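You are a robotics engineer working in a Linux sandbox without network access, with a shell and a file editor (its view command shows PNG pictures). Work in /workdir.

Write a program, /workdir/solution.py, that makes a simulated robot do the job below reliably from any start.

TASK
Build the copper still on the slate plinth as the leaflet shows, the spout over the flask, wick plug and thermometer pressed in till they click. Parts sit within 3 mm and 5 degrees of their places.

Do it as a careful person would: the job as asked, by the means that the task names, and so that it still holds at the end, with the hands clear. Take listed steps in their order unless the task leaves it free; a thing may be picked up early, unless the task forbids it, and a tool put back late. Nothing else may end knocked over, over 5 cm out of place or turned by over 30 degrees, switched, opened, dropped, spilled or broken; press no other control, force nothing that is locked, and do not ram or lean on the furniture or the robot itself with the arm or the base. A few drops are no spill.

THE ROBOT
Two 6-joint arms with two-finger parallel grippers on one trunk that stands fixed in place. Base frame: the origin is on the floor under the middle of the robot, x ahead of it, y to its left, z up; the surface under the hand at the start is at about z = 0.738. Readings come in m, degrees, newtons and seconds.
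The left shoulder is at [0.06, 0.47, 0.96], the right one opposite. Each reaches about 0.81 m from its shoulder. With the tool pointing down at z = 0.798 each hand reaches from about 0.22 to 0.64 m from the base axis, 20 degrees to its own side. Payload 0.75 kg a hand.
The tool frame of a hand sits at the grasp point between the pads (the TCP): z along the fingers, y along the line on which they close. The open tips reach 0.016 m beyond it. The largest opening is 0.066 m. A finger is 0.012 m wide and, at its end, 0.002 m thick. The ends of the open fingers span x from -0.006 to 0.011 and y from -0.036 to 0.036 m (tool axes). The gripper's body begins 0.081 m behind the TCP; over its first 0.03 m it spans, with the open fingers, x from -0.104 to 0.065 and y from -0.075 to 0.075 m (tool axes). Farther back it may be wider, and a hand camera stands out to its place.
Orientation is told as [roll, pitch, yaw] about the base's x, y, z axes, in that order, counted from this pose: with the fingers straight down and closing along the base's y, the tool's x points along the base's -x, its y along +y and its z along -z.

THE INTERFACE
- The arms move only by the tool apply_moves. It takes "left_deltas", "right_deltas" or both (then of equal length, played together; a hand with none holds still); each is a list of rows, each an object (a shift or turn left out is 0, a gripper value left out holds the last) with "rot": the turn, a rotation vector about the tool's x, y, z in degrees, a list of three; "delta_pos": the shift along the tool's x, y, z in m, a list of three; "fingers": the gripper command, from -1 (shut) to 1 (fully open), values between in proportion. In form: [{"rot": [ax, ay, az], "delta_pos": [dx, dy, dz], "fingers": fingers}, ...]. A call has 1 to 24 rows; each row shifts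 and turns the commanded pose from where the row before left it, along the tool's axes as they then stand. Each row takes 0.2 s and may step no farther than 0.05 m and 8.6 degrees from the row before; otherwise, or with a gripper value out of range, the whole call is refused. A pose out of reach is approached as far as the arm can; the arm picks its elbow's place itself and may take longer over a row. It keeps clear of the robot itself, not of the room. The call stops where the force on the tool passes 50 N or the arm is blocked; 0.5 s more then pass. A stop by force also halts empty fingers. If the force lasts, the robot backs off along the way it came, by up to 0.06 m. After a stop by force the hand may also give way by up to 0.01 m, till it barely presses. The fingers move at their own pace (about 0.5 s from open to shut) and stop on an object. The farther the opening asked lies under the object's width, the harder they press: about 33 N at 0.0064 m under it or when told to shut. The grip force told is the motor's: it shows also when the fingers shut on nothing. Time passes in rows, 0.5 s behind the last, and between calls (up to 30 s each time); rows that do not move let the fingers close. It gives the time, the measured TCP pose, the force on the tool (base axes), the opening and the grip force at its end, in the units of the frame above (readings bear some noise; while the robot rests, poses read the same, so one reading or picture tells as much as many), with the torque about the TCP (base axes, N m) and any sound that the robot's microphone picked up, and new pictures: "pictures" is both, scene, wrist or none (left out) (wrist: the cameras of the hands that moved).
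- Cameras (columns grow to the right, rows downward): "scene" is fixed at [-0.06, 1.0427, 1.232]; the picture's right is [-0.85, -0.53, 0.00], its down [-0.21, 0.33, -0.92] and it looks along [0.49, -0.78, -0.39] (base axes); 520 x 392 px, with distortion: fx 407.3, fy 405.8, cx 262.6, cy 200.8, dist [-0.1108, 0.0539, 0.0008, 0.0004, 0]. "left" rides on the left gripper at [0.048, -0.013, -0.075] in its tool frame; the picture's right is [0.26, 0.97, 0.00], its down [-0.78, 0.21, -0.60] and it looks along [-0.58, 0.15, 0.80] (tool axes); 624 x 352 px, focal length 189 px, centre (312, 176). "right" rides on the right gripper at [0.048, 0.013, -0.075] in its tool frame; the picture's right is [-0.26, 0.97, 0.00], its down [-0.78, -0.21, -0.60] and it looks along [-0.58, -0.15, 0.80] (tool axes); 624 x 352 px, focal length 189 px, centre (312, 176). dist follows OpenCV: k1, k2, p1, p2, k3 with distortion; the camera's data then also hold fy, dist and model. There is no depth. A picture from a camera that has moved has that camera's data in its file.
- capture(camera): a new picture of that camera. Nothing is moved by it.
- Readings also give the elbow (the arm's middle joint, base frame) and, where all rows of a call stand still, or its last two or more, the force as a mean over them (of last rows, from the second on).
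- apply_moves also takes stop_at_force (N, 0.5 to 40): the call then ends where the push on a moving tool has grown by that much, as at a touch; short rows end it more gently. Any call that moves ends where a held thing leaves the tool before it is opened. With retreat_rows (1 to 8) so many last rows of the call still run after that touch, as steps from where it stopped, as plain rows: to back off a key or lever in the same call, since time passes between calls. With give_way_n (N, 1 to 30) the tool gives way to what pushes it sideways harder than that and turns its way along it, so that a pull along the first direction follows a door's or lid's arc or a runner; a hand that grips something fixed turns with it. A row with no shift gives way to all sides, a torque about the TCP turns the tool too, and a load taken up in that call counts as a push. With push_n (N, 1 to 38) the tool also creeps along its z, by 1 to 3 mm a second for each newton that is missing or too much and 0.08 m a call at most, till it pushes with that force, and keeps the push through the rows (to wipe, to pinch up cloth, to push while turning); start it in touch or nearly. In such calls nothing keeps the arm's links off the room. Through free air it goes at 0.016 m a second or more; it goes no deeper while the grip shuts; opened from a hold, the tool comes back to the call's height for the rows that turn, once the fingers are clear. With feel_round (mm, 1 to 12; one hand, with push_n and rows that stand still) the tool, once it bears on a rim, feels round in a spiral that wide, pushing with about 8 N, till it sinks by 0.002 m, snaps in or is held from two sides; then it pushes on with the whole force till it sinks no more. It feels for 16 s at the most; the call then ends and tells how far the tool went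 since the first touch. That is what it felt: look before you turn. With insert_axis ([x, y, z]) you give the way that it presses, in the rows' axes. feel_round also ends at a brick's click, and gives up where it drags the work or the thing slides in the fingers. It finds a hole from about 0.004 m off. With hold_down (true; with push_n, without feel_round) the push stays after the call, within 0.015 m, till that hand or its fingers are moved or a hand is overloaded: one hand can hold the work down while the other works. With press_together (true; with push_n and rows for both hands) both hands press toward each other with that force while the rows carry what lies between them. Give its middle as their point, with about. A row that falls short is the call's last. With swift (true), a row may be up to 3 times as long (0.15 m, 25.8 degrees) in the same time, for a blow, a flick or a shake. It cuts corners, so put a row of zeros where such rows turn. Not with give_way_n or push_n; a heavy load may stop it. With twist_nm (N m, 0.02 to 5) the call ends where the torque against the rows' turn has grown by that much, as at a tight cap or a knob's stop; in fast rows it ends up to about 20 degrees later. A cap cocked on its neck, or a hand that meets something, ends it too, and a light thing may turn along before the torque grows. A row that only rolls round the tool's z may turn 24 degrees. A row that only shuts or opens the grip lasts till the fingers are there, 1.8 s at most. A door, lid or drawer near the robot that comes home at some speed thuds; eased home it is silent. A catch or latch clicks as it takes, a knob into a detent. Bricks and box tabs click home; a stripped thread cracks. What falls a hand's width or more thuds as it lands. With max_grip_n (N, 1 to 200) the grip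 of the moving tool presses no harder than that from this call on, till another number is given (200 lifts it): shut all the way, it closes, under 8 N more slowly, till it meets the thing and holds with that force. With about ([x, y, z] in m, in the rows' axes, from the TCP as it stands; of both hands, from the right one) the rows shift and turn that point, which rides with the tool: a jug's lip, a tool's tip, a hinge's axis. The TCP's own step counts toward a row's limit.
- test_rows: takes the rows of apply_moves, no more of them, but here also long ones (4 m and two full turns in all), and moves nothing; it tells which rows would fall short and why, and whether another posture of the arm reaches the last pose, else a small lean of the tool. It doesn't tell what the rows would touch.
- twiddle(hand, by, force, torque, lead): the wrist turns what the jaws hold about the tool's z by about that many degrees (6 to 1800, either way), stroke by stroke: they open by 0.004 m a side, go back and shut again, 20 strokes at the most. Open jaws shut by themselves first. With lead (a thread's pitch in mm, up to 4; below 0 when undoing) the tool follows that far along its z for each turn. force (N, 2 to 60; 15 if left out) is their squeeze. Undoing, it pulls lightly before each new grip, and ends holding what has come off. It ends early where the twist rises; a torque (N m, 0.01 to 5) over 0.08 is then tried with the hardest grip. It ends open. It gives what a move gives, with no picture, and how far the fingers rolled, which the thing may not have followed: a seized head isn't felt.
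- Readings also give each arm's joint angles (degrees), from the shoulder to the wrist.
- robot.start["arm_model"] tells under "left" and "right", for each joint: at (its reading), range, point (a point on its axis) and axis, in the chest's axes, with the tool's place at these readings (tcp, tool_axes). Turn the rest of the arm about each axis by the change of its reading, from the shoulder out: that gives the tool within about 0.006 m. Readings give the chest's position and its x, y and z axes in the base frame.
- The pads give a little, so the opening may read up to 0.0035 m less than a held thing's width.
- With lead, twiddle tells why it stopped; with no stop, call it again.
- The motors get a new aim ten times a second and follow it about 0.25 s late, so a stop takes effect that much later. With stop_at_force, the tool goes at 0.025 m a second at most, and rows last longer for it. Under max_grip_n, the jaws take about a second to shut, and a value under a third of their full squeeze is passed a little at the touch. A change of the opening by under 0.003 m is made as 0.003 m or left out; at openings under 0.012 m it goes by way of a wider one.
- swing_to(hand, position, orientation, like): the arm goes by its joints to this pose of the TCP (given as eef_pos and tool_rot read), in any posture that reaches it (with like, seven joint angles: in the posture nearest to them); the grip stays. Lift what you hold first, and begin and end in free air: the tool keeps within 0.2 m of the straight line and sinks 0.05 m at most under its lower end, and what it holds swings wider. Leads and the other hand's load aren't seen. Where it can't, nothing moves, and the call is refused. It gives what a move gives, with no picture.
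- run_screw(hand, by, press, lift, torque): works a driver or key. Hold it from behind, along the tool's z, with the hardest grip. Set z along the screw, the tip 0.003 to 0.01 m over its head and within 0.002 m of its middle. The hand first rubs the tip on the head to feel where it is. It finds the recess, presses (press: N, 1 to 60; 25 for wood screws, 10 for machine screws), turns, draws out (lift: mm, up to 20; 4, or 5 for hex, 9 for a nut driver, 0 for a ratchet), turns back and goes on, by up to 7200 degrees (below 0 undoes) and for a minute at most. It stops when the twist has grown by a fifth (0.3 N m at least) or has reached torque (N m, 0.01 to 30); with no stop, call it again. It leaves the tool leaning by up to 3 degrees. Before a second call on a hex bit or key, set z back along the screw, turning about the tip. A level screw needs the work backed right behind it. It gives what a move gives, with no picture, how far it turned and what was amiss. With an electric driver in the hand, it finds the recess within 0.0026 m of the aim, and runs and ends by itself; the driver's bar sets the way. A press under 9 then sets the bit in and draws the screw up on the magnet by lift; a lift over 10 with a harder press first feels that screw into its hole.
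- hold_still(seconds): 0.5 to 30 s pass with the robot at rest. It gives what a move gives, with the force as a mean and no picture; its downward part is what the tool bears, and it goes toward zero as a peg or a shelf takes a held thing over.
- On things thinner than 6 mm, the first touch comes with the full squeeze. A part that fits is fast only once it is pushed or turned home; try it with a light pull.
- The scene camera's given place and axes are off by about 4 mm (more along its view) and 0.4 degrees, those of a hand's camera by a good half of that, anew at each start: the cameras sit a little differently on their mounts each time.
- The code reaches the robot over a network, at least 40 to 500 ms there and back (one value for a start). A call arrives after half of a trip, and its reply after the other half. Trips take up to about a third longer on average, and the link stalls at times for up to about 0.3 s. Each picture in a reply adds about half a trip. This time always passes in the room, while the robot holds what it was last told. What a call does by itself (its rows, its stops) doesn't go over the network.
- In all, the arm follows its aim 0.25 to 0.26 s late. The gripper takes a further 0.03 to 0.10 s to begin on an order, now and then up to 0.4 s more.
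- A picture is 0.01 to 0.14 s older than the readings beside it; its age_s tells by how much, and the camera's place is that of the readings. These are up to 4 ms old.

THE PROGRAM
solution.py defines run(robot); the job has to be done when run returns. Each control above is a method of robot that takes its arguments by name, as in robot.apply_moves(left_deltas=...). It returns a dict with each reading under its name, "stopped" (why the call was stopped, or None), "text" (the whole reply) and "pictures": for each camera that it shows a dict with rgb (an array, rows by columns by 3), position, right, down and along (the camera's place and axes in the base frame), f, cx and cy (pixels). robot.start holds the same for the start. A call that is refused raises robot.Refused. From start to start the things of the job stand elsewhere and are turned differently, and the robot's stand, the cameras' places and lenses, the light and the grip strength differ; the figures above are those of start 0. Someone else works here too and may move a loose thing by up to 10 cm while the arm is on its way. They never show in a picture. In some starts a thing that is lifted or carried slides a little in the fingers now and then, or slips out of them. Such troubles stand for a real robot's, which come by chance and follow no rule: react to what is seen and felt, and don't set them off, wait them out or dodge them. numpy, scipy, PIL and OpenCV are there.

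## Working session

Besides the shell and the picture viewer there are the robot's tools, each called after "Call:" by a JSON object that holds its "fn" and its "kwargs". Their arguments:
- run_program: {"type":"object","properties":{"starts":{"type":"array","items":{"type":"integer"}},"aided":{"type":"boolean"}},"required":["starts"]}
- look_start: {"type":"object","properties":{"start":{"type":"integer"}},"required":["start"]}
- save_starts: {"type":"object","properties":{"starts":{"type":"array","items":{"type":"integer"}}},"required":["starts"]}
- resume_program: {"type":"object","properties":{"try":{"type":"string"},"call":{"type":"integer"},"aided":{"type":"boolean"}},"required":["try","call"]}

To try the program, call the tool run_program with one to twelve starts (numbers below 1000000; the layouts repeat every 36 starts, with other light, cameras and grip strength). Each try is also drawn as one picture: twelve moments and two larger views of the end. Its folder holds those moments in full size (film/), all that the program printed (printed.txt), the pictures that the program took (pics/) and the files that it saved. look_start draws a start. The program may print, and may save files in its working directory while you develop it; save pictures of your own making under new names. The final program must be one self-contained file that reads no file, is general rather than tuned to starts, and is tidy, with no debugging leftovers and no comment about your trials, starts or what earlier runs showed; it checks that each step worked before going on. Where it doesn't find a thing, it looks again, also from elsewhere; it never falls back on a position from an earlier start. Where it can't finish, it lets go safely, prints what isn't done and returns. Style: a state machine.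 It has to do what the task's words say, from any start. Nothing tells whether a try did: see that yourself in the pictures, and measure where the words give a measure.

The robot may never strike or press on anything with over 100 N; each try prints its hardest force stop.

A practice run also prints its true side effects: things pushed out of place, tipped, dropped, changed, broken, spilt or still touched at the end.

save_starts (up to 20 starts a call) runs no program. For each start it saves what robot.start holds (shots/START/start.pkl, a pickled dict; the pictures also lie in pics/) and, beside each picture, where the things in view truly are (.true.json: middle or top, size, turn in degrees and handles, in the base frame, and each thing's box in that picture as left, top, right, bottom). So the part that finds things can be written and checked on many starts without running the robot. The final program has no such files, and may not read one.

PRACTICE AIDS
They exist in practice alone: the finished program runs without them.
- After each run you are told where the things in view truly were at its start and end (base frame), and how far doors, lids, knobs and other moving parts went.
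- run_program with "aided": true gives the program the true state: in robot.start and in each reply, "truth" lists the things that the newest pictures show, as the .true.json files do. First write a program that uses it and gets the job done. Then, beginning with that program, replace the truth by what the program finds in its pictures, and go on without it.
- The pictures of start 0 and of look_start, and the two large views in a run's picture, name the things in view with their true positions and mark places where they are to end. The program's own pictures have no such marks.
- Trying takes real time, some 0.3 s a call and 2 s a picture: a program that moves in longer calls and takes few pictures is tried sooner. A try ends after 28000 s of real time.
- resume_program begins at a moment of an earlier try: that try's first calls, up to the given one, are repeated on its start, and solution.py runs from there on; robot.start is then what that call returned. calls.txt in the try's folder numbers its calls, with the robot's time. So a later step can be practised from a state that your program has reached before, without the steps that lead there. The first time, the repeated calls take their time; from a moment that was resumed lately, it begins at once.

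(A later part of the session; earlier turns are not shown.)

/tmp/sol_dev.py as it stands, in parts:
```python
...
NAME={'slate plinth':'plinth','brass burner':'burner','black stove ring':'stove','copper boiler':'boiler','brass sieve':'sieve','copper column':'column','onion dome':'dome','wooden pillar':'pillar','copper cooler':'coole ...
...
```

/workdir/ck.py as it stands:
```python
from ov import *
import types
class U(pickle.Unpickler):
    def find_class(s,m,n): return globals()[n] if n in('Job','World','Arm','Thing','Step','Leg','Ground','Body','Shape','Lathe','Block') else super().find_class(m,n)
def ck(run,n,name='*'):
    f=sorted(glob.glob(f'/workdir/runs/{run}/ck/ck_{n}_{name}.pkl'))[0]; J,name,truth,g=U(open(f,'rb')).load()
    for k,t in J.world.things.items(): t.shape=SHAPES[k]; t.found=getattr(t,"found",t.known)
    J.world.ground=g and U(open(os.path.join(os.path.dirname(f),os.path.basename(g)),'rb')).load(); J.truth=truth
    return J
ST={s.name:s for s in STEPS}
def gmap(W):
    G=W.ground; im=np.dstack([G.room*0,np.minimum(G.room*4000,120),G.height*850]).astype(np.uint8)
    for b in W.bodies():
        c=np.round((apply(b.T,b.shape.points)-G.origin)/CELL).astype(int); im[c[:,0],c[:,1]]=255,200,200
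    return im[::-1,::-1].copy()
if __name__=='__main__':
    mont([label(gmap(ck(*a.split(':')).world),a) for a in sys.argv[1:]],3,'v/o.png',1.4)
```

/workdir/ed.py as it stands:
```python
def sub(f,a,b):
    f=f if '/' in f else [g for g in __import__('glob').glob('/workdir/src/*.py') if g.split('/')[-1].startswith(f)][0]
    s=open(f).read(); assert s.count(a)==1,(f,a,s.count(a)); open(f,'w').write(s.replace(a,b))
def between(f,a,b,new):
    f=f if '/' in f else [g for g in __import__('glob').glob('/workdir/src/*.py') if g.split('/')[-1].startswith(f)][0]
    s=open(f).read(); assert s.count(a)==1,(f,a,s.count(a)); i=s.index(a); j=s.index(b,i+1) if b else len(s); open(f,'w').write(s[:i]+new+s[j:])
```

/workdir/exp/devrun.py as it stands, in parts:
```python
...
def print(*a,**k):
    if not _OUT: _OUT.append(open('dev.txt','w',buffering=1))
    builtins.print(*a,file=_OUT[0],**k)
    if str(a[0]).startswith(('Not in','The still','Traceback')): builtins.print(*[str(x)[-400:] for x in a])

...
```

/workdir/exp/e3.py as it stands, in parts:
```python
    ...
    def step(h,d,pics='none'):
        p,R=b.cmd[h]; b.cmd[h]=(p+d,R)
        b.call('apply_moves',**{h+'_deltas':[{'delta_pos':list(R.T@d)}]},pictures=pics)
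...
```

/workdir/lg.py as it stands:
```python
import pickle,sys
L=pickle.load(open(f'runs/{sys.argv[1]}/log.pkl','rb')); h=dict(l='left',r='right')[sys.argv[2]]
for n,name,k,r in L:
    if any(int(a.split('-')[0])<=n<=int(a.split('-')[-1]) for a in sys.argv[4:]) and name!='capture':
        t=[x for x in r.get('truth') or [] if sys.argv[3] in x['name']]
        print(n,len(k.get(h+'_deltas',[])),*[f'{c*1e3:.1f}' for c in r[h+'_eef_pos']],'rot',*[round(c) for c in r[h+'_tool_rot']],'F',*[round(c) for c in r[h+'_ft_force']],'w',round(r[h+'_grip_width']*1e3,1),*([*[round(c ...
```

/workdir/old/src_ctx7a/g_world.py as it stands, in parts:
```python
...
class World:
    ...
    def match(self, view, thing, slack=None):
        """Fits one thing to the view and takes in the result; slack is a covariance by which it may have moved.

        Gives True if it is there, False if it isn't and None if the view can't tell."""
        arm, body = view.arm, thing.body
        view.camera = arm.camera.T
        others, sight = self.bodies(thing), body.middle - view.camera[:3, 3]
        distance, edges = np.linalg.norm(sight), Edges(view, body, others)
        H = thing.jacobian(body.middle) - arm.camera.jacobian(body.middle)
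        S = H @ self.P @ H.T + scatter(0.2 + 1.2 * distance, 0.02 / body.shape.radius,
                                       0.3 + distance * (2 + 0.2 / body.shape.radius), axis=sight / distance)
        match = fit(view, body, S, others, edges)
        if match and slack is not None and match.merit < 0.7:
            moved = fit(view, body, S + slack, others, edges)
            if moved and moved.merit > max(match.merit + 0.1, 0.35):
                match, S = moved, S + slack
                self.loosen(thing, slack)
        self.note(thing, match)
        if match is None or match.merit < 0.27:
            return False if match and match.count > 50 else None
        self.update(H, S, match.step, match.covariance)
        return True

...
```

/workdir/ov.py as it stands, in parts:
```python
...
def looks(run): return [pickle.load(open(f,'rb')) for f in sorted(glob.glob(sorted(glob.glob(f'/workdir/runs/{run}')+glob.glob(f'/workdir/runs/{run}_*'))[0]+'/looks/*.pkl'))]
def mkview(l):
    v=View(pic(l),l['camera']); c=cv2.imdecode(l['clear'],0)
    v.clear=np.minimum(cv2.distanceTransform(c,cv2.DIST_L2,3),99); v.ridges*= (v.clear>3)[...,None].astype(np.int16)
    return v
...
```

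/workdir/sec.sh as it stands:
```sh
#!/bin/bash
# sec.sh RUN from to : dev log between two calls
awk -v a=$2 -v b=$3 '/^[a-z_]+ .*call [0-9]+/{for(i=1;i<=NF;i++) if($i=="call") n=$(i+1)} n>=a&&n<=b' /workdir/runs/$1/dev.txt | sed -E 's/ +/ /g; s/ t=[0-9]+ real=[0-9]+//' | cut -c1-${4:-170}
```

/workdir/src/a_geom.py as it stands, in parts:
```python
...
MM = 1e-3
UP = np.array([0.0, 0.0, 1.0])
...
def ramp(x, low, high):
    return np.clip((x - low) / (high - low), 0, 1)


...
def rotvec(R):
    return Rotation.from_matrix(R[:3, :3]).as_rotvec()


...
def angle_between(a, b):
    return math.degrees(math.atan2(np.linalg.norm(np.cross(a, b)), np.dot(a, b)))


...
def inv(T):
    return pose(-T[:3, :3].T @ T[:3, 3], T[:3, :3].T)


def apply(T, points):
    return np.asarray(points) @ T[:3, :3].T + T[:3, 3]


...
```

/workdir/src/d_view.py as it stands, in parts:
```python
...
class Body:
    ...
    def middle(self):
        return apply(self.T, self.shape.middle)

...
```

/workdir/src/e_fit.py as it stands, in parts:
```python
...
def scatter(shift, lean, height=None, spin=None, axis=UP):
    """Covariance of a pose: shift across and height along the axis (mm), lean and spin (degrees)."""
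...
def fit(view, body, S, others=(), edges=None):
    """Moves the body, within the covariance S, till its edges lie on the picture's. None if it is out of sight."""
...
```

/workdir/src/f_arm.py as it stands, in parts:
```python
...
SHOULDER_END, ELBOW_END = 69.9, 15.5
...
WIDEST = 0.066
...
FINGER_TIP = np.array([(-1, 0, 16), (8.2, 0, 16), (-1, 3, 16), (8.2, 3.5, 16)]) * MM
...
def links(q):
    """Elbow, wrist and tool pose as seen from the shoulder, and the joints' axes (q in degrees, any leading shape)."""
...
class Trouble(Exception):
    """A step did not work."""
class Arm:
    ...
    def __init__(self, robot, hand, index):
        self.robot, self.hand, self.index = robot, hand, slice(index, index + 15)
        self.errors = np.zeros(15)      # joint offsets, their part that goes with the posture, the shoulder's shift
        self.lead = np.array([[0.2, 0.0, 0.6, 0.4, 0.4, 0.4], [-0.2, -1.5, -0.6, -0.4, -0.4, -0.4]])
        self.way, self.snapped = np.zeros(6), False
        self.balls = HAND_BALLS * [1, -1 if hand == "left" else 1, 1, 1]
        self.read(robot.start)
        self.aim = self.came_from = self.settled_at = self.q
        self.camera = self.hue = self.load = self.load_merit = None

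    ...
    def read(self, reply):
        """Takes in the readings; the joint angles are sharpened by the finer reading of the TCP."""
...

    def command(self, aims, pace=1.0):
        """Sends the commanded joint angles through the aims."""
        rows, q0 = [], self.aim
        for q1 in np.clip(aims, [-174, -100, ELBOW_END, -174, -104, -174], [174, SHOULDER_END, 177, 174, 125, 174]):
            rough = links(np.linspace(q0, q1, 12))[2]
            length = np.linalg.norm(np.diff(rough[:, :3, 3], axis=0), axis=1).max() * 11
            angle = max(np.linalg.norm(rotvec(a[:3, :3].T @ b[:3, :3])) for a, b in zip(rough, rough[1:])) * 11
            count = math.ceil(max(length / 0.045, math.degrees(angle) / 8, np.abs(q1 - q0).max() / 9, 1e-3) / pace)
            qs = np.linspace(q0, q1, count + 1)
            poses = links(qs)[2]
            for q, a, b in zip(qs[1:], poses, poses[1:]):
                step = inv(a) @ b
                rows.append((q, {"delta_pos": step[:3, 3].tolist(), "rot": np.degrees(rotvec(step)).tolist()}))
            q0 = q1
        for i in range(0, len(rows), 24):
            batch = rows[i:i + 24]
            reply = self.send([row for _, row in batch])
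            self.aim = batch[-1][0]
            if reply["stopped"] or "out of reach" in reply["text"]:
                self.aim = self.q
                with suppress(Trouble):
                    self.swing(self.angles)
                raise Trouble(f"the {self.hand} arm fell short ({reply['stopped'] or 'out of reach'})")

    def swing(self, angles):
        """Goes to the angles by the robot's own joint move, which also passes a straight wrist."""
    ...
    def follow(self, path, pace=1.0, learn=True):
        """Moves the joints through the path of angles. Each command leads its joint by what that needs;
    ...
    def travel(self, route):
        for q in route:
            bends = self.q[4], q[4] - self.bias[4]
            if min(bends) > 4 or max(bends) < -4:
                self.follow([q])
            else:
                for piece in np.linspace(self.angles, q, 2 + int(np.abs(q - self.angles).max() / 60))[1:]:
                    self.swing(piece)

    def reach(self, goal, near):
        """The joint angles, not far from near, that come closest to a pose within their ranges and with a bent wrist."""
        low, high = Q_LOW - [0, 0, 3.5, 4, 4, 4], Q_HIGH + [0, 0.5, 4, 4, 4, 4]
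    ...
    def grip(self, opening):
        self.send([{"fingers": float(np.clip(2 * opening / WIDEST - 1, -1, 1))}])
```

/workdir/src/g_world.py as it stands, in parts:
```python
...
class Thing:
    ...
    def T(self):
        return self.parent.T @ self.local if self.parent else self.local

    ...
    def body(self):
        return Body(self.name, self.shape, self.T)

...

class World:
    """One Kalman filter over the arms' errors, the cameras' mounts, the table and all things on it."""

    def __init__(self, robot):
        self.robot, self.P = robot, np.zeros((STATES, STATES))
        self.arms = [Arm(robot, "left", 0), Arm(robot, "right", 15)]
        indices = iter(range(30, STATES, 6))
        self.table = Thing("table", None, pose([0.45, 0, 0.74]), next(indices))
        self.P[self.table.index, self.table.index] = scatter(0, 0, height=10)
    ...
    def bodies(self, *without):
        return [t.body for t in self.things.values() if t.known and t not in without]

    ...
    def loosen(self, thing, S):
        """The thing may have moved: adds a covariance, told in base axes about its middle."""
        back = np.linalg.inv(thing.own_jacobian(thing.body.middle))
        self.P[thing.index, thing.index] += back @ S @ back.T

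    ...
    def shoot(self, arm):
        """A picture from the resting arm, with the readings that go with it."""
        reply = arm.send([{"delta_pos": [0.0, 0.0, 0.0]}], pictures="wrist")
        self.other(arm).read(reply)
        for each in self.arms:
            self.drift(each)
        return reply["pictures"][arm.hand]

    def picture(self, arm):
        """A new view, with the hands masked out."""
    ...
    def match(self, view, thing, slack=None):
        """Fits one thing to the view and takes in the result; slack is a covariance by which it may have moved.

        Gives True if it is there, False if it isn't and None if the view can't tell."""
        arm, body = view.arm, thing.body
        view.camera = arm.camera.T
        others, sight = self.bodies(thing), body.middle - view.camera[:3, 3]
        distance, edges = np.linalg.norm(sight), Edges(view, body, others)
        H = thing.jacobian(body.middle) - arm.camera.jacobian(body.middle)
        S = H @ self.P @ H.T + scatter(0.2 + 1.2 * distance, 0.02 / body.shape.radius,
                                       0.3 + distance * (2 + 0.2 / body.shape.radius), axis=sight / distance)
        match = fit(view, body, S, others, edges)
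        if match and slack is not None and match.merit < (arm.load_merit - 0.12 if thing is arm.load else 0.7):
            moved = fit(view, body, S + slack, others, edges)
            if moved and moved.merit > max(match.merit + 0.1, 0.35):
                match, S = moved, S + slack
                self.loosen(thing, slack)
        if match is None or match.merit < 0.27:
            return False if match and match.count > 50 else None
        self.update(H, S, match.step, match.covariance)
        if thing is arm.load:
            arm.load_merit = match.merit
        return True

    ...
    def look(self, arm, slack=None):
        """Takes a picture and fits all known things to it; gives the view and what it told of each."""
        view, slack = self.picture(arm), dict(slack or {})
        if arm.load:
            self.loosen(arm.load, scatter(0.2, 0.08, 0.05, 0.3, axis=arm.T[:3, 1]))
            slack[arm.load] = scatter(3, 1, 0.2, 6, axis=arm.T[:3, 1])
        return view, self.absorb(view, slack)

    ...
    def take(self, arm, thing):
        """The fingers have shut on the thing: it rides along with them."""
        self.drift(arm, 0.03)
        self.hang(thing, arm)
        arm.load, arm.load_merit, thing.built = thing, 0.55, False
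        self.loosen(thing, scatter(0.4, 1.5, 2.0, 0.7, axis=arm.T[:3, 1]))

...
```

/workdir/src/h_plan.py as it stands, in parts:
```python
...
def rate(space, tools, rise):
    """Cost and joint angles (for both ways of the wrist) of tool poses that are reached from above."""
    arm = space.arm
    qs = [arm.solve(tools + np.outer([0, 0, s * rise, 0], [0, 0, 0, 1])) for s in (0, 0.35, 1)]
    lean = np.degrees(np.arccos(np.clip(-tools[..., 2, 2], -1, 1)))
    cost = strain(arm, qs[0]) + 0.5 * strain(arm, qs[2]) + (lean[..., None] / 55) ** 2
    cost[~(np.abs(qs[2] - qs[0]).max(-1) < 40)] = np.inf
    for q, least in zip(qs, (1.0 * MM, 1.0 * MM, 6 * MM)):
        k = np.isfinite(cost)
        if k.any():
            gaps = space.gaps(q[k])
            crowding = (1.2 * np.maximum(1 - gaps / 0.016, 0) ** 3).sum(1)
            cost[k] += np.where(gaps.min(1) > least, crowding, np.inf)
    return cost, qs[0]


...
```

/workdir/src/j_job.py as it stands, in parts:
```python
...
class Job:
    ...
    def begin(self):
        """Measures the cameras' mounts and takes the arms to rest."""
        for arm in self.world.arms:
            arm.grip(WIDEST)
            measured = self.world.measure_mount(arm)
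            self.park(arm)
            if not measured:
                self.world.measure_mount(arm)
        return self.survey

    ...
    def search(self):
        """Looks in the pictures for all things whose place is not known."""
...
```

```bash
cd /workdir && cat > e.py <<'EOF'
from ed import *
between('f_','    def command(self','            poses = links(qs)[2]','''    def command(self, aims, pace=1.0):
        """Sends the commanded joint angles through the aims. The shoulder lifts the stretched arm slowly, or it would stall."""
        rows, q0 = [], self.aim
        for q1 in np.clip(aims, [-174, -100, ELBOW_END, -174, -104, -174], [174, SHOULDER_END, 177, 174, 125, 174]):
            _, wrists, rough, _ = links(np.linspace(q0, q1, 12))
            length = np.linalg.norm(np.diff(rough[:, :3, 3], axis=0), axis=1).max()
            angle = max(np.linalg.norm(rotvec(a[:3, :3].T @ b[:3, :3])) for a, b in zip(rough, rough[1:]))
            moving = max(length / 0.045, math.degrees(angle) / 8, np.abs(q1 - q0).max() / 11 / 9, 1e-4) / pace
            lifting = (q0 - q1)[1] / 11 / (0.7 + 8 * ramp(np.linalg.norm(wrists[:-1, :2], axis=1), 0.53, 0.38))
            along = np.r_[0, np.cumsum(np.maximum(moving, lifting))]
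            qs = q0 + np.outer(np.interp(np.linspace(0, along[-1], math.ceil(along[-1]) + 1), along, np.arange(12) / 11), q1 - q0)
''')
sub('f_','''                self.follow([q])
            else:''','''                self.follow([q])
                if self.angles[1] > q[1] + 2.5:
                    self.follow([q], pace=0.1)
            else:''')
sub('f_','''                    self.swing(piece)
''','''                    self.swing(piece)
            if np.abs(self.angles - q)[:3].max() > 4.5:
                raise Trouble(f"the {self.hand} arm does not follow")
''')
sub('h_','cost[~(np.abs(qs[2] - qs[0]).max(-1) < 40)]','cost[~(np.ptp(qs, axis=0).max(-1) < 40)]')
sub('j_','''            arm.grip(WIDEST)
            measured =''','''            arm.swing(arm.angles)       # from here on the commanded pose is known
            arm.grip(WIDEST)
            measured =''')
EOF
python e.py; ./sec.sh 025_start73 760 871 150 | grep -v "travel\|^lift\|^grasp" | cut -c1-150 | head -70
```

```text
 look 762 r 0.1s pipe(0.44,177,4) hold(0.13,168,7) | err vs plin [-15.8 55.9 12.1] tilt 0.2/[14]
carry pipe call 762
 look 765 r 0.1s pipe(0.4,171,1) dome(0.63,110,0) | err vs dome [-18. 57.2 11.3] tilt 0.2/[14]
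align pipe call 765
 look 769 l 0.2s pipe(0.1,187,9) hold(0.29,195,45) dome(0.46,121,1) | err vs dome [-18. 57.2 11.3] tilt 0.2/[14]
 settle 2x [ 0.3 -0.7 -1.9] [0.1 0. 0.3]
 look 773 r 0.1s pipe(0.42,170,0) dome(0.67,88,1) | err vs dome [-18. 57.6 10.8] tilt 0.1/[14]
 look 774 l 0.2s hold(0.16,176,7) pipe(0.09,166,2) dome(0.47,118,0) | err vs dome [-18.1 57.7 10.8] tilt 0.1/[14]
insert pipe call 774
 look 777 r 0.2s pipe(0.44,172,0) dome(0.69,74,0) | err vs dome [-17.7 57.4 11.2] tilt 0.4/[13]
 look 778 l 0.2s hold(0.15,175,4) pipe(0.12,164,3) dome(0.48,107,1) | err vs dome [-17.7 57.4 11.2] tilt 0.4/[13]
 settle 1x [0.1 0.1 0.9] [ 0.2 -0.1 -0.1]
 sink 784 True -0.2,-0.2,15.1(F-0.6) -0.5,-0.3,11.2(o-0.12 F-2.1) 0.4,0.6,10.8(o0.10 F0.1) -0.2,0.5,9.1(o0.13 F1.6) -0.1,0.5,9.1(o0.39 F2.8) 0.1,0.9,9
retry pipe call 784
 look 786 r 0.1s pipe(0.41,177,1) dome(0.64,86,2) | err vs dome [-18.6 59.3 11. ] tilt 0.2/[14]
 look 787 l 0.2s hold(0.14,174,4) pipe(0.11,166,2) dome(0.49,120,4) | err vs dome [-18.6 59.3 11.1] tilt 0.2/[14]
insert pipe call 787
 look 790 r 0.2s pipe(0.41,178,0) dome(0.67,85,0) | err vs dome [-17.7 59.2 10. ] tilt 0.4/[14]
 look 791 l 0.2s hold(0.15,182,12) pipe(0.08,159,4) dome(0.5,123,3) | err vs dome [-17.7 59.1 10. ] tilt 0.4/[14]
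 settle 1x [-0.1 -0.1 -1.6] [ 0. -0.1 0. ]
 sink 794 False 0.0,-0.4,17.6(F-2.3) 0.1,-0.3,14.7(o0.24 F-0.4) -0.2,-0.4,8.6(o-0.36 F-1.5)
lower pipe call 794
 line 795 at [-0.2 -0.5 8.2] behind 4.7 F [5.9 8.3 0.9]
 sink 799 True -0.2,-0.5,8.2(F-0.3) 0.0,-0.4,8.2(o0.14 F2.0) 0.6,0.3,8.3(o0.37 F4.2) 0.9,1.3,8.4(o0.20 F7.4) 1.2,2.3,8.5(o0.45 F8.0)
retry pipe call 799
 look 801 r 0.1s pipe(0.42,171,1) dome(0.59,68,15) | err vs dome [-17.7 59.6 10.5] tilt 0.6/[14]
 look 802 l 0.2s hold(0.15,180,13) pipe(0.08,166,9) dome(0.39,112,20) | err vs dome [-17.7 59.6 10.5] tilt 0.6/[14]
insert pipe call 802
 look 805 r 0.2s pipe(0.46,170,1) dome(0.62,73,12) | err vs dome [-17.1 57.8 10.5] tilt 0.3/[13]
 look 806 l 0.2s hold(0.16,185,19) pipe(0.08,160,3) dome(0.43,113,21) | err vs dome [-17.1 57.7 10.6] tilt 0.3/[13]
 settle 6x [ 0.3 -0.3 0.1] [ 0.1 -0.3 -0.4]
 sink 815 False -0.4,-0.3,15.9(F-3.0) -0.6,0.4,14.9(o0.12 F-1.4) -0.0,0.3,11.4(o-0.02 F-3.8) -0.2,-0.3,8.4(o-0.18 F-3.1)
lower pipe call 815
 line 816 at [1.1 0.9 8.2] behind 4.7 F [6.3 7.4 1.9]
 sink 818 True 1.1,0.9,8.2(F0.6) 1.1,-0.1,8.2(o0.33 F-0.6) 1.5,0.4,8.3(o0.53 F1.7)
retry pipe call 818
 look 820 r 0.2s pipe(0.44,168,0) dome(0.64,77,7) | err vs dome [-16.4 61. 10.5] tilt 0.4/[14]
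 look 821 l 0.2s hold(0.14,175,5) pipe(0.08,167,5) dome(0.5,126,16) | err vs dome [-17.7 58.5 10.7] tilt 0.4/[14]
insert pipe call 821
 look 824 r 0.2s pipe(0.48,168,0) dome(0.71,65,3) | err vs dome [-18.1 58.1 9.9] tilt 0.6/[13]
 look 825 l 0.2s hold(0.12,176,4) pipe(0.1,158,5) dome(0.49,115,7) | err vs dome [-18.1 58. 10. ] tilt 0.6/[13]
 settle 5x [-0.5 0.1 1.3] [0.3 0. 0.1]
 sink 833 False -0.0,-0.6,14.7(F0.1) -0.1,-0.8,13.9(o0.26 F0.1) 0.5,0.3,11.8(o0.32 F-0.4) 0.1,-0.3,8.7(o0.28 F-0.5)
lower pipe call 833
 line 834 at [ 1.1 -0. 8.5] behind 5.0 F [6.4 6.9 1.4]
 sink 838 True 1.1,-0.0,8.5(F0.1) 2.2,0.0,8.6(o0.28 F3.3) 2.2,0.1,8.6(o0.24 F3.4) 2.2,0.1,8.6(o0.50 F4.7) 2.2,1.0,8.8(o0.76 F7.4)
retry pipe call 838
 look 840 r 0.1s pipe(0.45,165,0) dome(0.73,72,1) | err vs dome [-17.1 59.7 10.1] tilt 0.4/[13]
 look 841 l 0.2s hold(0.13,178,4) pipe(0.09,171,6) dome(0.5,122,11) | err vs dome [-18.1 58. 10.2] tilt 0.4/[13]
insert pipe call 841
 look 844 r 0.1s pipe(0.41,169,0) dome(0.68,82,2) | err vs dome [-17.6 58.9 10.6] tilt 0.4/[13]
 look 845 l 0.2s hold(0.12,171,3) pipe(0.09,183,8) dome(0.51,123,11) | err vs dome [-17.9 58.1 10.6] tilt 0.4/[13]
 settle 4x [ 0.2 -0. -0.1] [ 0.3 -0.1 -0. ]
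 sink 851 False -0.7,-0.5,16.1(F-1.4) -0.4,-0.1,14.9(o0.15 F-1.0) -1.3,-1.0,8.8(o-0.19 F-2.9)
lower pipe call 851
 line 852 at [ 1.4 -1.9 7.6] behind 4.1 F [5.6 7.3 1.5]
 sink 853 False 1.4,-1.9,7.6(F0.4) 1.5,-2.4,3.3(o-0.04 F-1.9)
 look 854 r 0.1s pipe(0.45,162,0) dome(0.5,67,8) | err vs dome [-16.2 59.1 10.9] tilt 0.4/[13]
 look 855 l 0.2s hold(0.13,180,5) pipe(0.09,150,2) dome(0.36,110,15) | err vs dome [-16.2 59. 11. ] tilt 0.3/[13]
 settle 9x [-0.6 1.6 0.2] [ 0.1 -0.5 0.2]
 sink 864 False 1.0,-1.9,1.1(F-0.8)
release pipe call 864
check pipe call 867
 look 868 r 0.1s pipe(0.31,145,14) dome(0.73,58,1) | err vs dome [-17.3 62.1 11.4] tilt 0.0/[16]
 look 869 l 0.2s pipe(0.11,194,3) hold(0.09,176,0) dome(0.57,101,2) | err vs dome [-17.3 62.1 11.4] tilt 0.0/[16]
 stray pipe [ 0. 13.8 3.9] 17
 true seat pipe [16] [ 66.9 7.5 -11.4] pl [ 66.1 9. -11.9] est [ 1.7 -0.2 1.9]
 look 870 r 0.1s pipe(0.5,149,13) dome(0.7,61,0) | err vs dome [-15.7 82.1 13.4] tilt 17.7/[16]
 look 871 l 0.2s hold(0.08,168,0) pipe(0.41,178,16) dome(0.57,106,1) | err vs dome [-15.5 78.5 15.5] tilt 16.6/[16]
choose pipe call 871
```

```bash
cd /workdir && ./sec.sh 025_start73 748 760 150 | grep -v "travel"; python lg.py 025_start73 r swan 756-763; python lg.py 025_start73 r holder 756 760 762;  ./sec.sh 025_start73 871 995 130 | grep -v "travel\|settle\|^[cgirl]" | sed 's/err vs [a-z]* \[[^]]*\]//; s/hold([^)]*)//'; grep -n '"pipe": ' -B3 -A12 src/c_*
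```

```text
choose coil call 748
approach pipe call 748 right onto=dome risk=0 cost=1.9 q=[ 9. 22. 110. 32. 49. -104.]
 look 754 r 0.2s pipe(0.75,169,3) dome(0.46,31,1) | err vs plin [ 4. -0.6 0.8] tilt 0.3/[0]
grasp pipe call 754
 look 756 r 0.2s pipe(0.75,177,3) dome(0.5,33,0) | err vs plin [ 3.9 -0.6 0.9] tilt 0.3/[0]
 settle 1x [ 0.3 -0.3 -1.6] [-0.2 0.5 -0.3]
 settle 1x [ 0.1 -0.5 0.6] [ 0.1 -0. -0.1]
lift pipe call 760
 look 762 r 0.1s pipe(0.44,177,4) hold(0.13,168,7) | err vs plin [-15.8 55.9 12.1] tilt 0.2/[14]
756 1 445.3 -328.9 859.2 rot -2 -27 95 F 2 0 2 w 34.5 449 -386 788 -81.0 t 0
757 2 444.4 -329.5 858.1 rot -2 -27 95 F 1 0 1 w 34.5 449 -386 788 -81.0 t 0
758 4 445.9 -329.1 840.2 rot -2 -27 95 F 2 0 2 w 34.5 449 -386 788 -81.0 t 0
759 2 444.9 -329.4 837.3 rot -2 -27 95 F 0 0 1 w 34.5 449 -386 788 -81.0 t 0
760 1 444.9 -329.8 837.1 rot -2 -27 95 F 1 0 2 w 17.5 449 -386 788 -81.0 t 0
761 4 441.0 -331.0 869.6 rot -1 -26 95 F 0 1 -5 w 17.3 453 -377 808 -73.0 t 14
762 1 441.1 -331.2 870.4 rot -1 -26 95 F 0 1 -4 w 17.3 453 -377 809 -73.0 t 14
763 11 350.5 -37.8 1094.2 rot 2 -24 96 F -5 -5 -4 w 17.3 365 -80 1036 -73.0 t 14
756 1 445.3 -328.9 859.2 rot -2 -27 95 F 2 0 2 w 34.5 425 -390 768 -81.0 t 0
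760 1 444.9 -329.8 837.1 rot -2 -27 95 F 1 0 2 w 17.5 425 -390 768 -81.0 t 0
762 1 441.1 -331.2 870.4 rot -1 -26 95 F 0 1 -4 w 17.3 429 -373 768 -75.0 t 0
approach pipe call 871 left onto=dome risk=0 cost=1.4 q=[-59. 36. 46. 8. 87. 5.]
 look 876 l 0.3s pipe(0.64,107,3) pipe(0.67,115,2) dome(0.55,77,1) |  tilt 16.5/[16]
 look 878 l 0.2s pipe(0.67,147,4) dome(0.59,87,2) |  tilt 16.4/[16]
 look 890 l 0.2s dome(0.48,119,3) pipe(0.59,85,1) |  tilt 17.3/[17]
 look 893 l 0.2s dome(0.54,129,3)  pipe(0.58,86,0) |  tilt 0.4/[1]
align pipe call 893
 look 898 r 0.2s pipe(0.48,259,2) dome(0.69,113,5) |  tilt 0.9/[1]
 look 903 l 0.2s dome(0.59,129,1)  pipe(0.59,88,0) |  tilt 0.2/[0]
 look 904 r 0.2s pipe(0.41,294,1) dome(0.71,110,4) |  tilt 0.2/[0]
 look 907 l 0.2s dome(0.6,126,2)  pipe(0.54,85,0) |  tilt 0.3/[0]
 look 908 r 0.2s pipe(0.42,299,0) dome(0.66,107,3) |  tilt 0.3/[0]
 sink 924 False 0.1,1.6,15.3(F-3.2) 0.8,0.6,12.8(o-0.07 F-1.2) 1.3,1.0,10.9(o0.01 F-1.4) 0.9,0.6,9.8(o0.15 F0.1) 1.2,0.3,7.7(o0.14
 line 925 at [ 1. -1.3 7.7] behind 4.2 F [ 4.6 -5. 0.5]
 sink 929 False 1.0,-1.3,7.7(F-0.8) 1.0,-0.9,6.3(o0.26 F0.7) 2.0,-2.4,6.1(o0.10 F0.5) 2.2,-2.6,5.4(o0.24 F2.7) 2.7,-3.5,4.1(o0.47 
 look 930 l 0.2s dome(0.15,121,7)  pipe(0.58,76,1) |  tilt 0.7/[3]
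 look 931 r 0.2s pipe(0.19,262,7) coil(0.21,118,1) dome(0.33,123,34) |  tilt 0.6/[3]
 sink 937 False 0.3,-0.1,2.8(F-0.9) 0.8,-1.2,2.1(o0.10 F0.6)
 look 941 l 0.2s pipe(0.49,160,22)  dome(0.63,85,1) |  tilt 0.1/[4]
 look 942 r 0.2s pipe(0.13,298,6) dome(0.72,84,3) |  tilt 0.1/[4]
 stray pipe [ 1.3 -1. 1.3] 4
 true seat pipe [4] [0.5 0.6 5. ] pl [-1.3 2.2 4.5] est [0.3 0.1 1.8]
 look 943 l 0.2s pipe(0.63,157,0)  dome(0.7,73,0) |  tilt 4.0/[4]
 look 944 r 0.2s pipe(0.42,305,1) dome(0.69,88,3) |  tilt 4.4/[4]
approach pipe call 944 left onto=dome risk=0 cost=0.8 q=[-55. 28. 60. -0. 75. 2.]
 look 950 l 0.2s pipe(0.7,126,1) dome(0.57,86,1)  |  tilt 4.4/[4]
 look 952 l 0.2s pipe(0.7,124,0) dome(0.55,88,1)  |  tilt 4.4/[4]
 look 959 l 0.3s dome(0.46,124,1)  pipe(0.25,74,2) pipe(0.54,75,7) |  tilt 2.2/[14]
 look 961 l 0.2s dome(0.51,129,2)  pipe(0.55,78,1) |  tilt 0.6/[12]
align pipe call 961
 look 966 r 0.2s dome(0.7,118,3) pipe(0.22,136,2) |  tilt 0.6/[12]
 look 969 l 0.3s dome(0.52,122,1) pipe(0.51,76,0) |  tilt 0.1/[11]
 look 970 r 0.2s pipe(0.15,268,8) dome(0.69,115,3) |  tilt 0.1/[11]
 look 973 l 0.3s dome(0.5,118,1) pipe(0.48,74,0) |  tilt 0.1/[10]
 look 974 r 0.2s pipe(0.13,263,2) dome(0.68,116,3) |  tilt 0.1/[10]
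 sink 984 False 0.1,0.4,17.2(F-2.3) 0.8,-0.4,15.1(o0.02 F1.8) 1.0,-0.4,9.8(o-0.52 F1.2) 1.3,-0.7,4.7(o-0.11 F0.7)
 look 985 l 0.2s dome(0.21,93,5) pipe(0.61,64,4) |  tilt 2.2/[2]
 look 986 r 0.2s pipe(0.21,311,7) dome(0.47,115,42) |  tilt 2.2/[2]
 sink 988 False 0.2,-0.2,1.6(F0.8)
 look 992 l 0.2s pipe(0.16,109,4) dome(0.57,86,8) |  tilt 0.0/[17]
 look 993 r 0.2s pipe(0.12,349,10) dome(0.56,102,22) |  tilt 0.0/[17]
 stray pipe [ 3.9 14.7 4.4] 17
 true seat pipe [17] [ 67.5 6.2 -11.2] pl [ 67.8 8.5 -11.7] est [-0. 0.1 1.9]
 look 994 l 0.2s pipe(0.63,121,1) dome(0.58,88,5) pill(0.27,51,1) |  tilt 18.0/[17]
 look 995 r 0.2s pipe(0.53,304,4) dome(0.57,96,15) |  tilt 17.4/[17]
approach pipe call 995 left onto=dome risk=0 cost=1.4 q=[-60. 36. 47. 10. 86. 6.]
 look 1001 l 0.2s pipe(0.71,120,1) dome(0.58,75,10) |  tilt 17.4/[17]
46-                    rod(BRASS, 2.2, (29.6, 0, 21), (71.7, 0, 18.2)), rod(BRASS, 2.2, (71.7, 0, 18.2), (73.4, 0, 6.5))),
47-    "coil": Shape(hoop(BROWN, 21.8, 26, 0, 57),
48-                  Lathe(BRASS, [(0, 74), (8.9, 74), (8.9, 94), (5.7, 94), (5.7, 80), (0, 80)])),
49:    "pipe": Shape(Lathe(BRASS, [(0, 42), (4, 42), (4, 54), (8.9, 54), (8.9, 82), (4.2, 82), (4.2, 68), (0, 68)]),
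50-                  rod(BRASS, 6.4, (8, 0, 61.8), (16.4, 0, 61.8)), rod(BROWN, 5.8, (16.4, 0, 61.8), (49.3, 0, 66.1)),
51-                  rod(BROWN, 5.8, (49.3, 0, 66.1), (110.5, 0, 49.4)), rod(BROWN, 5.8, (110.5, 0, 49.4), (117.6, 0, 19)),
52-                  Lathe(BRASS, [(0, 0), (4, 0), (4, 10.6), (7, 10.6), (7, 19), (0, 19)], at(PIPE_SPAN))),
53-    "thermometer": Shape(Lathe(GREY, [(0, 0), (2.9, 0), (2.9, 15), (16, 15), (16, 25), (15.1, 26.7), (0, 26.7)]),
54-                         Lathe(WHITE, [(0, 26), (14, 26), (14, 26.8), (0, 26.8)], rims=False, limbs=False), spacing=2),
55-}
56-KEYED = ("plinth", "holder", "cooler", "pipe")       # the things that are not round
57-PIPE_IN_HOLDER = at(-60, 25, 12)
58-
59-
60-@dataclass
61-class Step:
```

```bash
cd /workdir && cat > z.py <<'EOF'
from ck import *
import re
for f in sorted(glob.glob('runs/0[12][0-9]_*/dev.txt')):
    run=f.split('/')[1]
    if int(run[:3])<19: continue
    L=open(f).read().split('\n')
    for i,l in enumerate(L):
        if l.startswith('lift pipe'):
            n=int(l.split()[3])
            try: J=ck(run,n,'lift')
            except Exception as e: continue
            G=inv(J.world.things['pipe'].local); t=[]
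            for m in L[i-4:]:
                if m.startswith(('release','recover')): break
                k=re.search(r'tilt ([\d.]+)/\[(\d+)\]',m)
                if k: t.append(k[2])
            print(run[2:3],run[-2:],n,'pad',G[:3,1].round(1),'z',G[:3,2].round(1),'tip',(apply(G,[.0036,0,.016])*1e3).round(),'w %.1f'%(J.leg.arm.opening*1e3),','.join(t[:9]))
EOF
python z.py
```

```text
9 11 854 pad [-0.3 -1.   0. ] z [-0.4  0.1 -0.9] tip [-2.  0. 70.] w 17.1 0,3,3,3,1,1,1,1
9 33 768 pad [-0.5 -0.9 -0. ] z [-0.5  0.3 -0.8] tip [-3.  2. 71.] w 17.4 0,0,0,0,1,1,1,1
1 46 696 pad [-0.5 -0.9 -0. ] z [-0.5  0.3 -0.8] tip [-4.  2. 71.] w 17.3 0,0,1,1,1,1,0,0
1 46 753 pad [ 0.9 -0.5 -0. ] z [-0.5 -0.8 -0.3] tip [-2. -4. 74.] w 17.3 6,7,2,1,1,1,1,1
1 48 754 pad [ 0.  1. -0.] z [-0.7  0.  -0.7] tip [-5.  0. 73.] w 17.4 0,1,4,4,3,3,3,3,0
3 53 1064 pad [-0.1  1.   0. ] z [-0.8 -0.1 -0.6] tip [-5. -1. 74.] w 16.7 0,0,1,1,1,1,2,2,0
3 64 1040 pad [-0.5 -0.9 -0. ] z [-0.2  0.1 -1. ] tip [-1.  0. 70.] w 17.5 0,1,1,1,1,1,1,1,1
3 64 1094 pad [ 0.9 -0.5 -0. ] z [-0.4 -0.6 -0.7] tip [-2. -4. 72.] w 17.5 6,6,1,1,1,1,1,1,0
3 67 728 pad [-0.4 -0.9 -0. ] z [-0.9  0.3 -0.4] tip [-5.  2. 73.] w 17.2 0,1,2,2,1,1,1,1,1
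4 38 863 pad [-0.5  0.9 -0. ] z [ 0.4  0.2 -0.9] tip [ 2.  1. 70.] w 17.7 0,1,1,1,0,0,1,1,2
4 40 724 pad [-0.1 -1.  -0. ] z [-0.6  0.1 -0.8] tip [-4.  1. 70.] w 17.1 0,0,1,1,1,1,1,1,2
4 41 685 pad [0.1 1.  0. ] z [-0.8  0.1 -0.6] tip [-5.  1. 73.] w 16.8 0
5 72 908 pad [-0.5 -0.9  0. ] z [-0.8  0.5 -0.3] tip [-4.  2. 73.] w 17.5 0,1,2,2,1,1,2,2,1
5 73 760 pad [-0.1 -1.   0. ] z [-0.4  0.  -0.9] tip [-2.  0. 70.] w 17.5 0,14,14,14,14,14,13,13,14
5 73 888 pad [-0.3  1.   0. ] z [ 0.4  0.1 -0.9] tip [ 2.  1. 71.] w 17.3 16,17,1,1,0,0,0,0,3
5 73 957 pad [-0.4  0.9  0. ] z [ 0.2  0.1 -1. ] tip [ 1.  0. 69.] w 17.5 4,14,12,12,11,11,10,10,2
5 73 1006 pad [-0.3  1.  -0. ] z [ 0.4  0.1 -0.9] tip [ 2.  1. 71.] w 17.3 17,18,1,1,0,0,0,1,4
5 73 1062 pad [-0.4  0.9 -0. ] z [ 0.2  0.1 -1. ] tip [ 1.  1. 70.] w 17.5 4,0,4,17,17,17,12,12,11
5 73 1118 pad [-0.4  0.9  0. ] z [ 0.5  0.2 -0.8] tip [ 3.  1. 71.] w 17.5 17,18,1,1,1,1,1,1,0
```

```bash
cd /workdir && cat src/e_*
```

```text
# ---------------------------------------------------------------- fitting models to pictures

RANDOM = np.random.default_rng(0)


def scatter(shift, lean, height=None, spin=None, axis=UP):
    """Covariance of a pose: shift across and height along the axis (mm), lean and spin (degrees)."""
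    along = np.outer(axis, axis)
    across = np.eye(3) - along
    S = np.zeros((6, 6))
    S[:3, :3] = (across * shift ** 2 + along * (shift if height is None else height) ** 2) * MM ** 2
    S[3:, 3:] = (across * lean ** 2 + along * (lean if spin is None else spin) ** 2) * math.radians(1) ** 2
    return S


def scan(view, edges, steps, pivot, blur):
    """Scores many small rigid steps (rows of six) by the edge ridges under the moved edge points."""
    stride = 1 + len(edges) // 200
    points, doubled = edges.points[::stride], edges.doubled()[::stride].astype(np.float32)
    back = inv(view.camera)
    R = back[:3, :3] @ Rotation.from_rotvec(steps[:, 3:]).as_matrix()
    local = (points - pivot) @ R.transpose(0, 2, 1) + apply(back, pivot + steps[:, :3])[:, None]
    uv = view.pixels(local.astype(np.float32))
    ridges = sample(view.blurred(blur), uv[..., 0], uv[..., 1])
    inside = ((uv > 0) & (uv < view.size - 1)).all(-1)
    return ((ridges * doubled).sum(2) * inside).mean(1)


def search(view, edges, S, pivot, spread):
    """The step that suits the picture best, among those that the covariance S allows."""
    root = np.linalg.cholesky(S).T
    z = RANDOM.normal(size=(int(min(4000, 250 * spread)), 6)) * 1.2
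    blurs = [b for b in (5, 3, 2) if b < 0.7 * spread] + [1.2, 1.2]
    for blur in blurs:
        best = z[np.argsort(0.003 * (z * z).sum(1) - scan(view, edges, z @ root, pivot, blur))[:24]]
        z = np.repeat(best, 16, axis=0)
        z += RANDOM.normal(size=z.shape) * RANDOM.random((len(z), 1)) * min(0.7, 1.5 * blur / spread)
    return best[0] @ root


@dataclass
class Match:
    """A body fitted to a picture."""
    body: Body
    step: np.ndarray
    covariance: np.ndarray
    support: float
    count: int
    surprise: float

    @property
    def merit(self):
        return self.support - 0.006 * max(self.surprise - 6, 0)


def fit(view, body, S, others=(), edges=None):
    """Moves the body, within the covariance S, till its edges lie on the picture's. None if it is out of sight."""
    pivot, prior, step = body.middle, np.linalg.inv(S), np.zeros(6)
    edges = edges or Edges(view, body, others)
    if len(edges) < 15:
        return None
    J = edges.jacobian(pivot)
    spread = math.sqrt(np.mean(((J @ S) * J).sum(1)))
    if spread > 1.3:
        step = search(view, edges, S, pivot, spread)
    for reach in (4, 3, 2.5):
        if step.any():
            edges = Edges(view, body.at(nudged(body.T, step, pivot)), others)
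        if len(edges) < 15:
            return None
        J, d = edges.jacobian(pivot + step[:3]), np.zeros(6)
        offsets, weights = edges.peaks(view, reach)
        for sigma in np.geomspace(0.55 * reach, 0.22 * reach, 6):
            w = weights * np.exp(-0.5 * ((offsets - (J @ d)[:, None]) / sigma) ** 2)
            agree = w.max(1)
            w /= (w.sum(1, keepdims=True) + 0.15) * 3.0 * max(sigma, 0.7) ** 2
            H = J.T @ (J * w.sum(1)[:, None]) + prior
            d = np.linalg.solve(H, J.T @ (w * offsets).sum(1) - prior @ step)
        step = np.r_[step[:3] + d[:3], rotvec(turn(d[3:]) @ turn(step[3:]))]
    return Match(body.at(nudged(body.T, step, pivot)), step, np.linalg.inv(H), agree.mean(), len(edges),
                 step @ prior @ step)
```

```bash
cd /workdir && cat > e.py <<'EOF'
from ed import *
sub('g_','''        if match and slack is not None and match.merit < (arm.load_merit - 0.12 if thing is arm.load else 0.7):
''','''        if match and slack is not None and match.merit < 0.7:
''')
sub('g_','''        if thing is arm.load:
            arm.load_merit = match.merit
''','')
between('g_','''        if arm.load:
            self.loosen(arm.load, scatter(0.2''','        return view, self.absorb','''        for each in self.arms:
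            if each.load:
                self.loosen(each.load, sliding(each, 0.2, 0.08, 0.05, 0.3) * (each is arm))
                slack[each.load] = sliding(each, 2.5, 3, 0.2, 9)
''')
sub('g_','''        arm.load, arm.load_merit, thing.built = thing, 0.55, False
        self.loosen(thing, scatter(0.4, 1.5, 2.0, 0.7, axis=arm.T[:3, 1]))''','''        arm.load, thing.built = thing, False
        self.loosen(thing, sliding(arm, 0.4, 1.5, 2.0, 1.0))''')
sub('g_','''class World:''','''def sliding(arm, shift, lean, height, spin):
    """The covariance by which an arm's load may move about the line between the pads, told about the load's middle."""
    carried = np.eye(6)
    carried[:3, 3:] = np.cross(np.eye(3), arm.load.body.middle - apply(arm.T, FINGER_TIP[:2].mean(0))).T
    return carried @ scatter(shift, lean, height, spin, arm.T[:3, 1]) @ carried.T


class World:''')
sub('f_',' = self.load_merit = None',' = None')
EOF
python e.py; cat > z.py <<'EOF'
from ck import *
import types,collections
C=collections.Counter(); N=collections.Counter()
for run in sys.argv[1:]:
    for l in looks(run):
        if l['state'] not in('lift','carry','align','insert','retry','lower'): continue
        n=l['step']; bs=bodies(l); b=[x for x in bs if x.name==n][0]; v=mkview(l)
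        k=int(np.argmin(np.abs(np.array(l['opening'])-ST[n].width*MM)+[np.linalg.norm(T[:3,3]-b.middle) for T in l['tools']])); own='lr'[k]==l['hand'][0]
        arm=types.SimpleNamespace(T=l['tools'][k],load=types.SimpleNamespace(body=b)); o=[x for x in bs if x is not b]
        S=scatter(.6,.5); m=fit(v,b,S,o); N[n,own]+=1
        if not m: continue
        m2=fit(v,b,S+sliding(arm,2.5,3,.2,9),o); t=[x['tilt'] for x in l['raw'] if NAME.get(x['name'])==n]
        jump=m2 and m2.merit>max(m.merit+.1,.35)
        if jump or m.merit<.27 and m.count>50:
            C[run,n,own,bool(jump)]+=1
            if C[run,n,own,bool(jump)]<3: print(run[-2:],l['n'],l['state'],n,'own' if own else 'help',f'{m.merit:.2f} {m2.merit:.2f}',f'tilt {angle_between(b.T[:3,2],UP):.0f}>{angle_between(m2.body.T[:3,2],UP):.0f}/{t}',(m2.step[:3]*1e3).round(),'JUMP'*bool(jump))
print({k[0][-2:]+k[1][:4]+'ho'[k[2]]+'FJ'[k[3]]:c for k,c in C.items()})
EOF
(python z.py 025_start{72,73,75} > o1.txt 2>&1 & python z.py 025_start{78,79} 024_start{38,40} > o2.txt 2>&1; wait); cat o1.txt o2.txt
```

```text
72 83 align burner help 0.41 0.63 tilt 0>4/[0] [-1.  1. -2.] JUMP
72 618 lower column help 0.50 0.61 tilt 2>8/[2] [-0. -0. -3.] JUMP
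72 816 lower coil help 0.27 0.27 tilt 0>11/[1] [-4.  3. -1.] 
72 989 lift thermometer own 0.44 0.65 tilt 1>6/[1] [ 1. -1. -2.] JUMP
73 660 align cooler help 0.43 0.54 tilt 1>3/[1] [-1.  1. -0.] JUMP
73 762 lift pipe own 0.43 0.78 tilt 0>13/[14] [  6.  11. -13.] JUMP
73 765 carry pipe own 0.40 0.72 tilt 0>13/[14] [  6.  11. -13.] JUMP
73 769 align pipe help 0.09 0.47 tilt 0>14/[14] [  7.  10. -13.] JUMP
73 774 align pipe help 0.08 0.39 tilt 0>15/[14] [  6.  10. -13.] JUMP
73 841 retry pipe help 0.08 0.35 tilt 0>14/[13] [  5.  10. -12.] 
73 966 align pipe help 0.14 0.31 tilt 1>13/[12] [ -1.   3. -12.] 
75 172 align burner help 0.51 0.63 tilt 1>5/[1] [-2. -1.  2.] JUMP
75 332 carry wick own 0.30 0.44 tilt 1>3/[3] [ 1.  2. -1.] JUMP
{'72burnhJ': 1, '72coluhJ': 1, '72coilhF': 1, '72theroJ': 1, '73coolhJ': 1, '73pipeoJ': 16, '73pipehJ': 19, '73pipehF': 3, '75burnhJ': 1, '75wickoJ': 1}
78 145 lower burner help 0.27 0.34 tilt 2>12/[1] [ 0. -0.  1.] 
38 353 align wick own 0.38 0.49 tilt 1>2/[3] [ 1. -3. -1.] JUMP
38 358 insert wick help 0.55 0.66 tilt 1>3/[2] [-0.  1.  0.] JUMP
38 541 lift sieve own 0.46 0.59 tilt 0>2/[0] [-0.  1.  2.] JUMP
38 556 align sieve own 0.47 0.63 tilt 0>1/[0] [0. 1. 2.] JUMP
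38 801 align coil help 0.32 0.42 tilt 1>2/[1] [ 1. -1. -1.] JUMP
38 834 lower coil help 0.30 0.49 tilt 0>6/[1] [-4.  0.  1.] JUMP
40 437 carry sieve own 0.42 0.55 tilt 1>1/[1] [-0. -1.  3.] JUMP
40 444 align sieve own 0.56 0.68 tilt 0>7/[0] [ 0. -0. -2.] JUMP
{'78burnhF': 1, '38wickoJ': 1, '38wickhJ': 1, '38sievoJ': 5, '38coilhJ': 2, '40sievoJ': 3}
```

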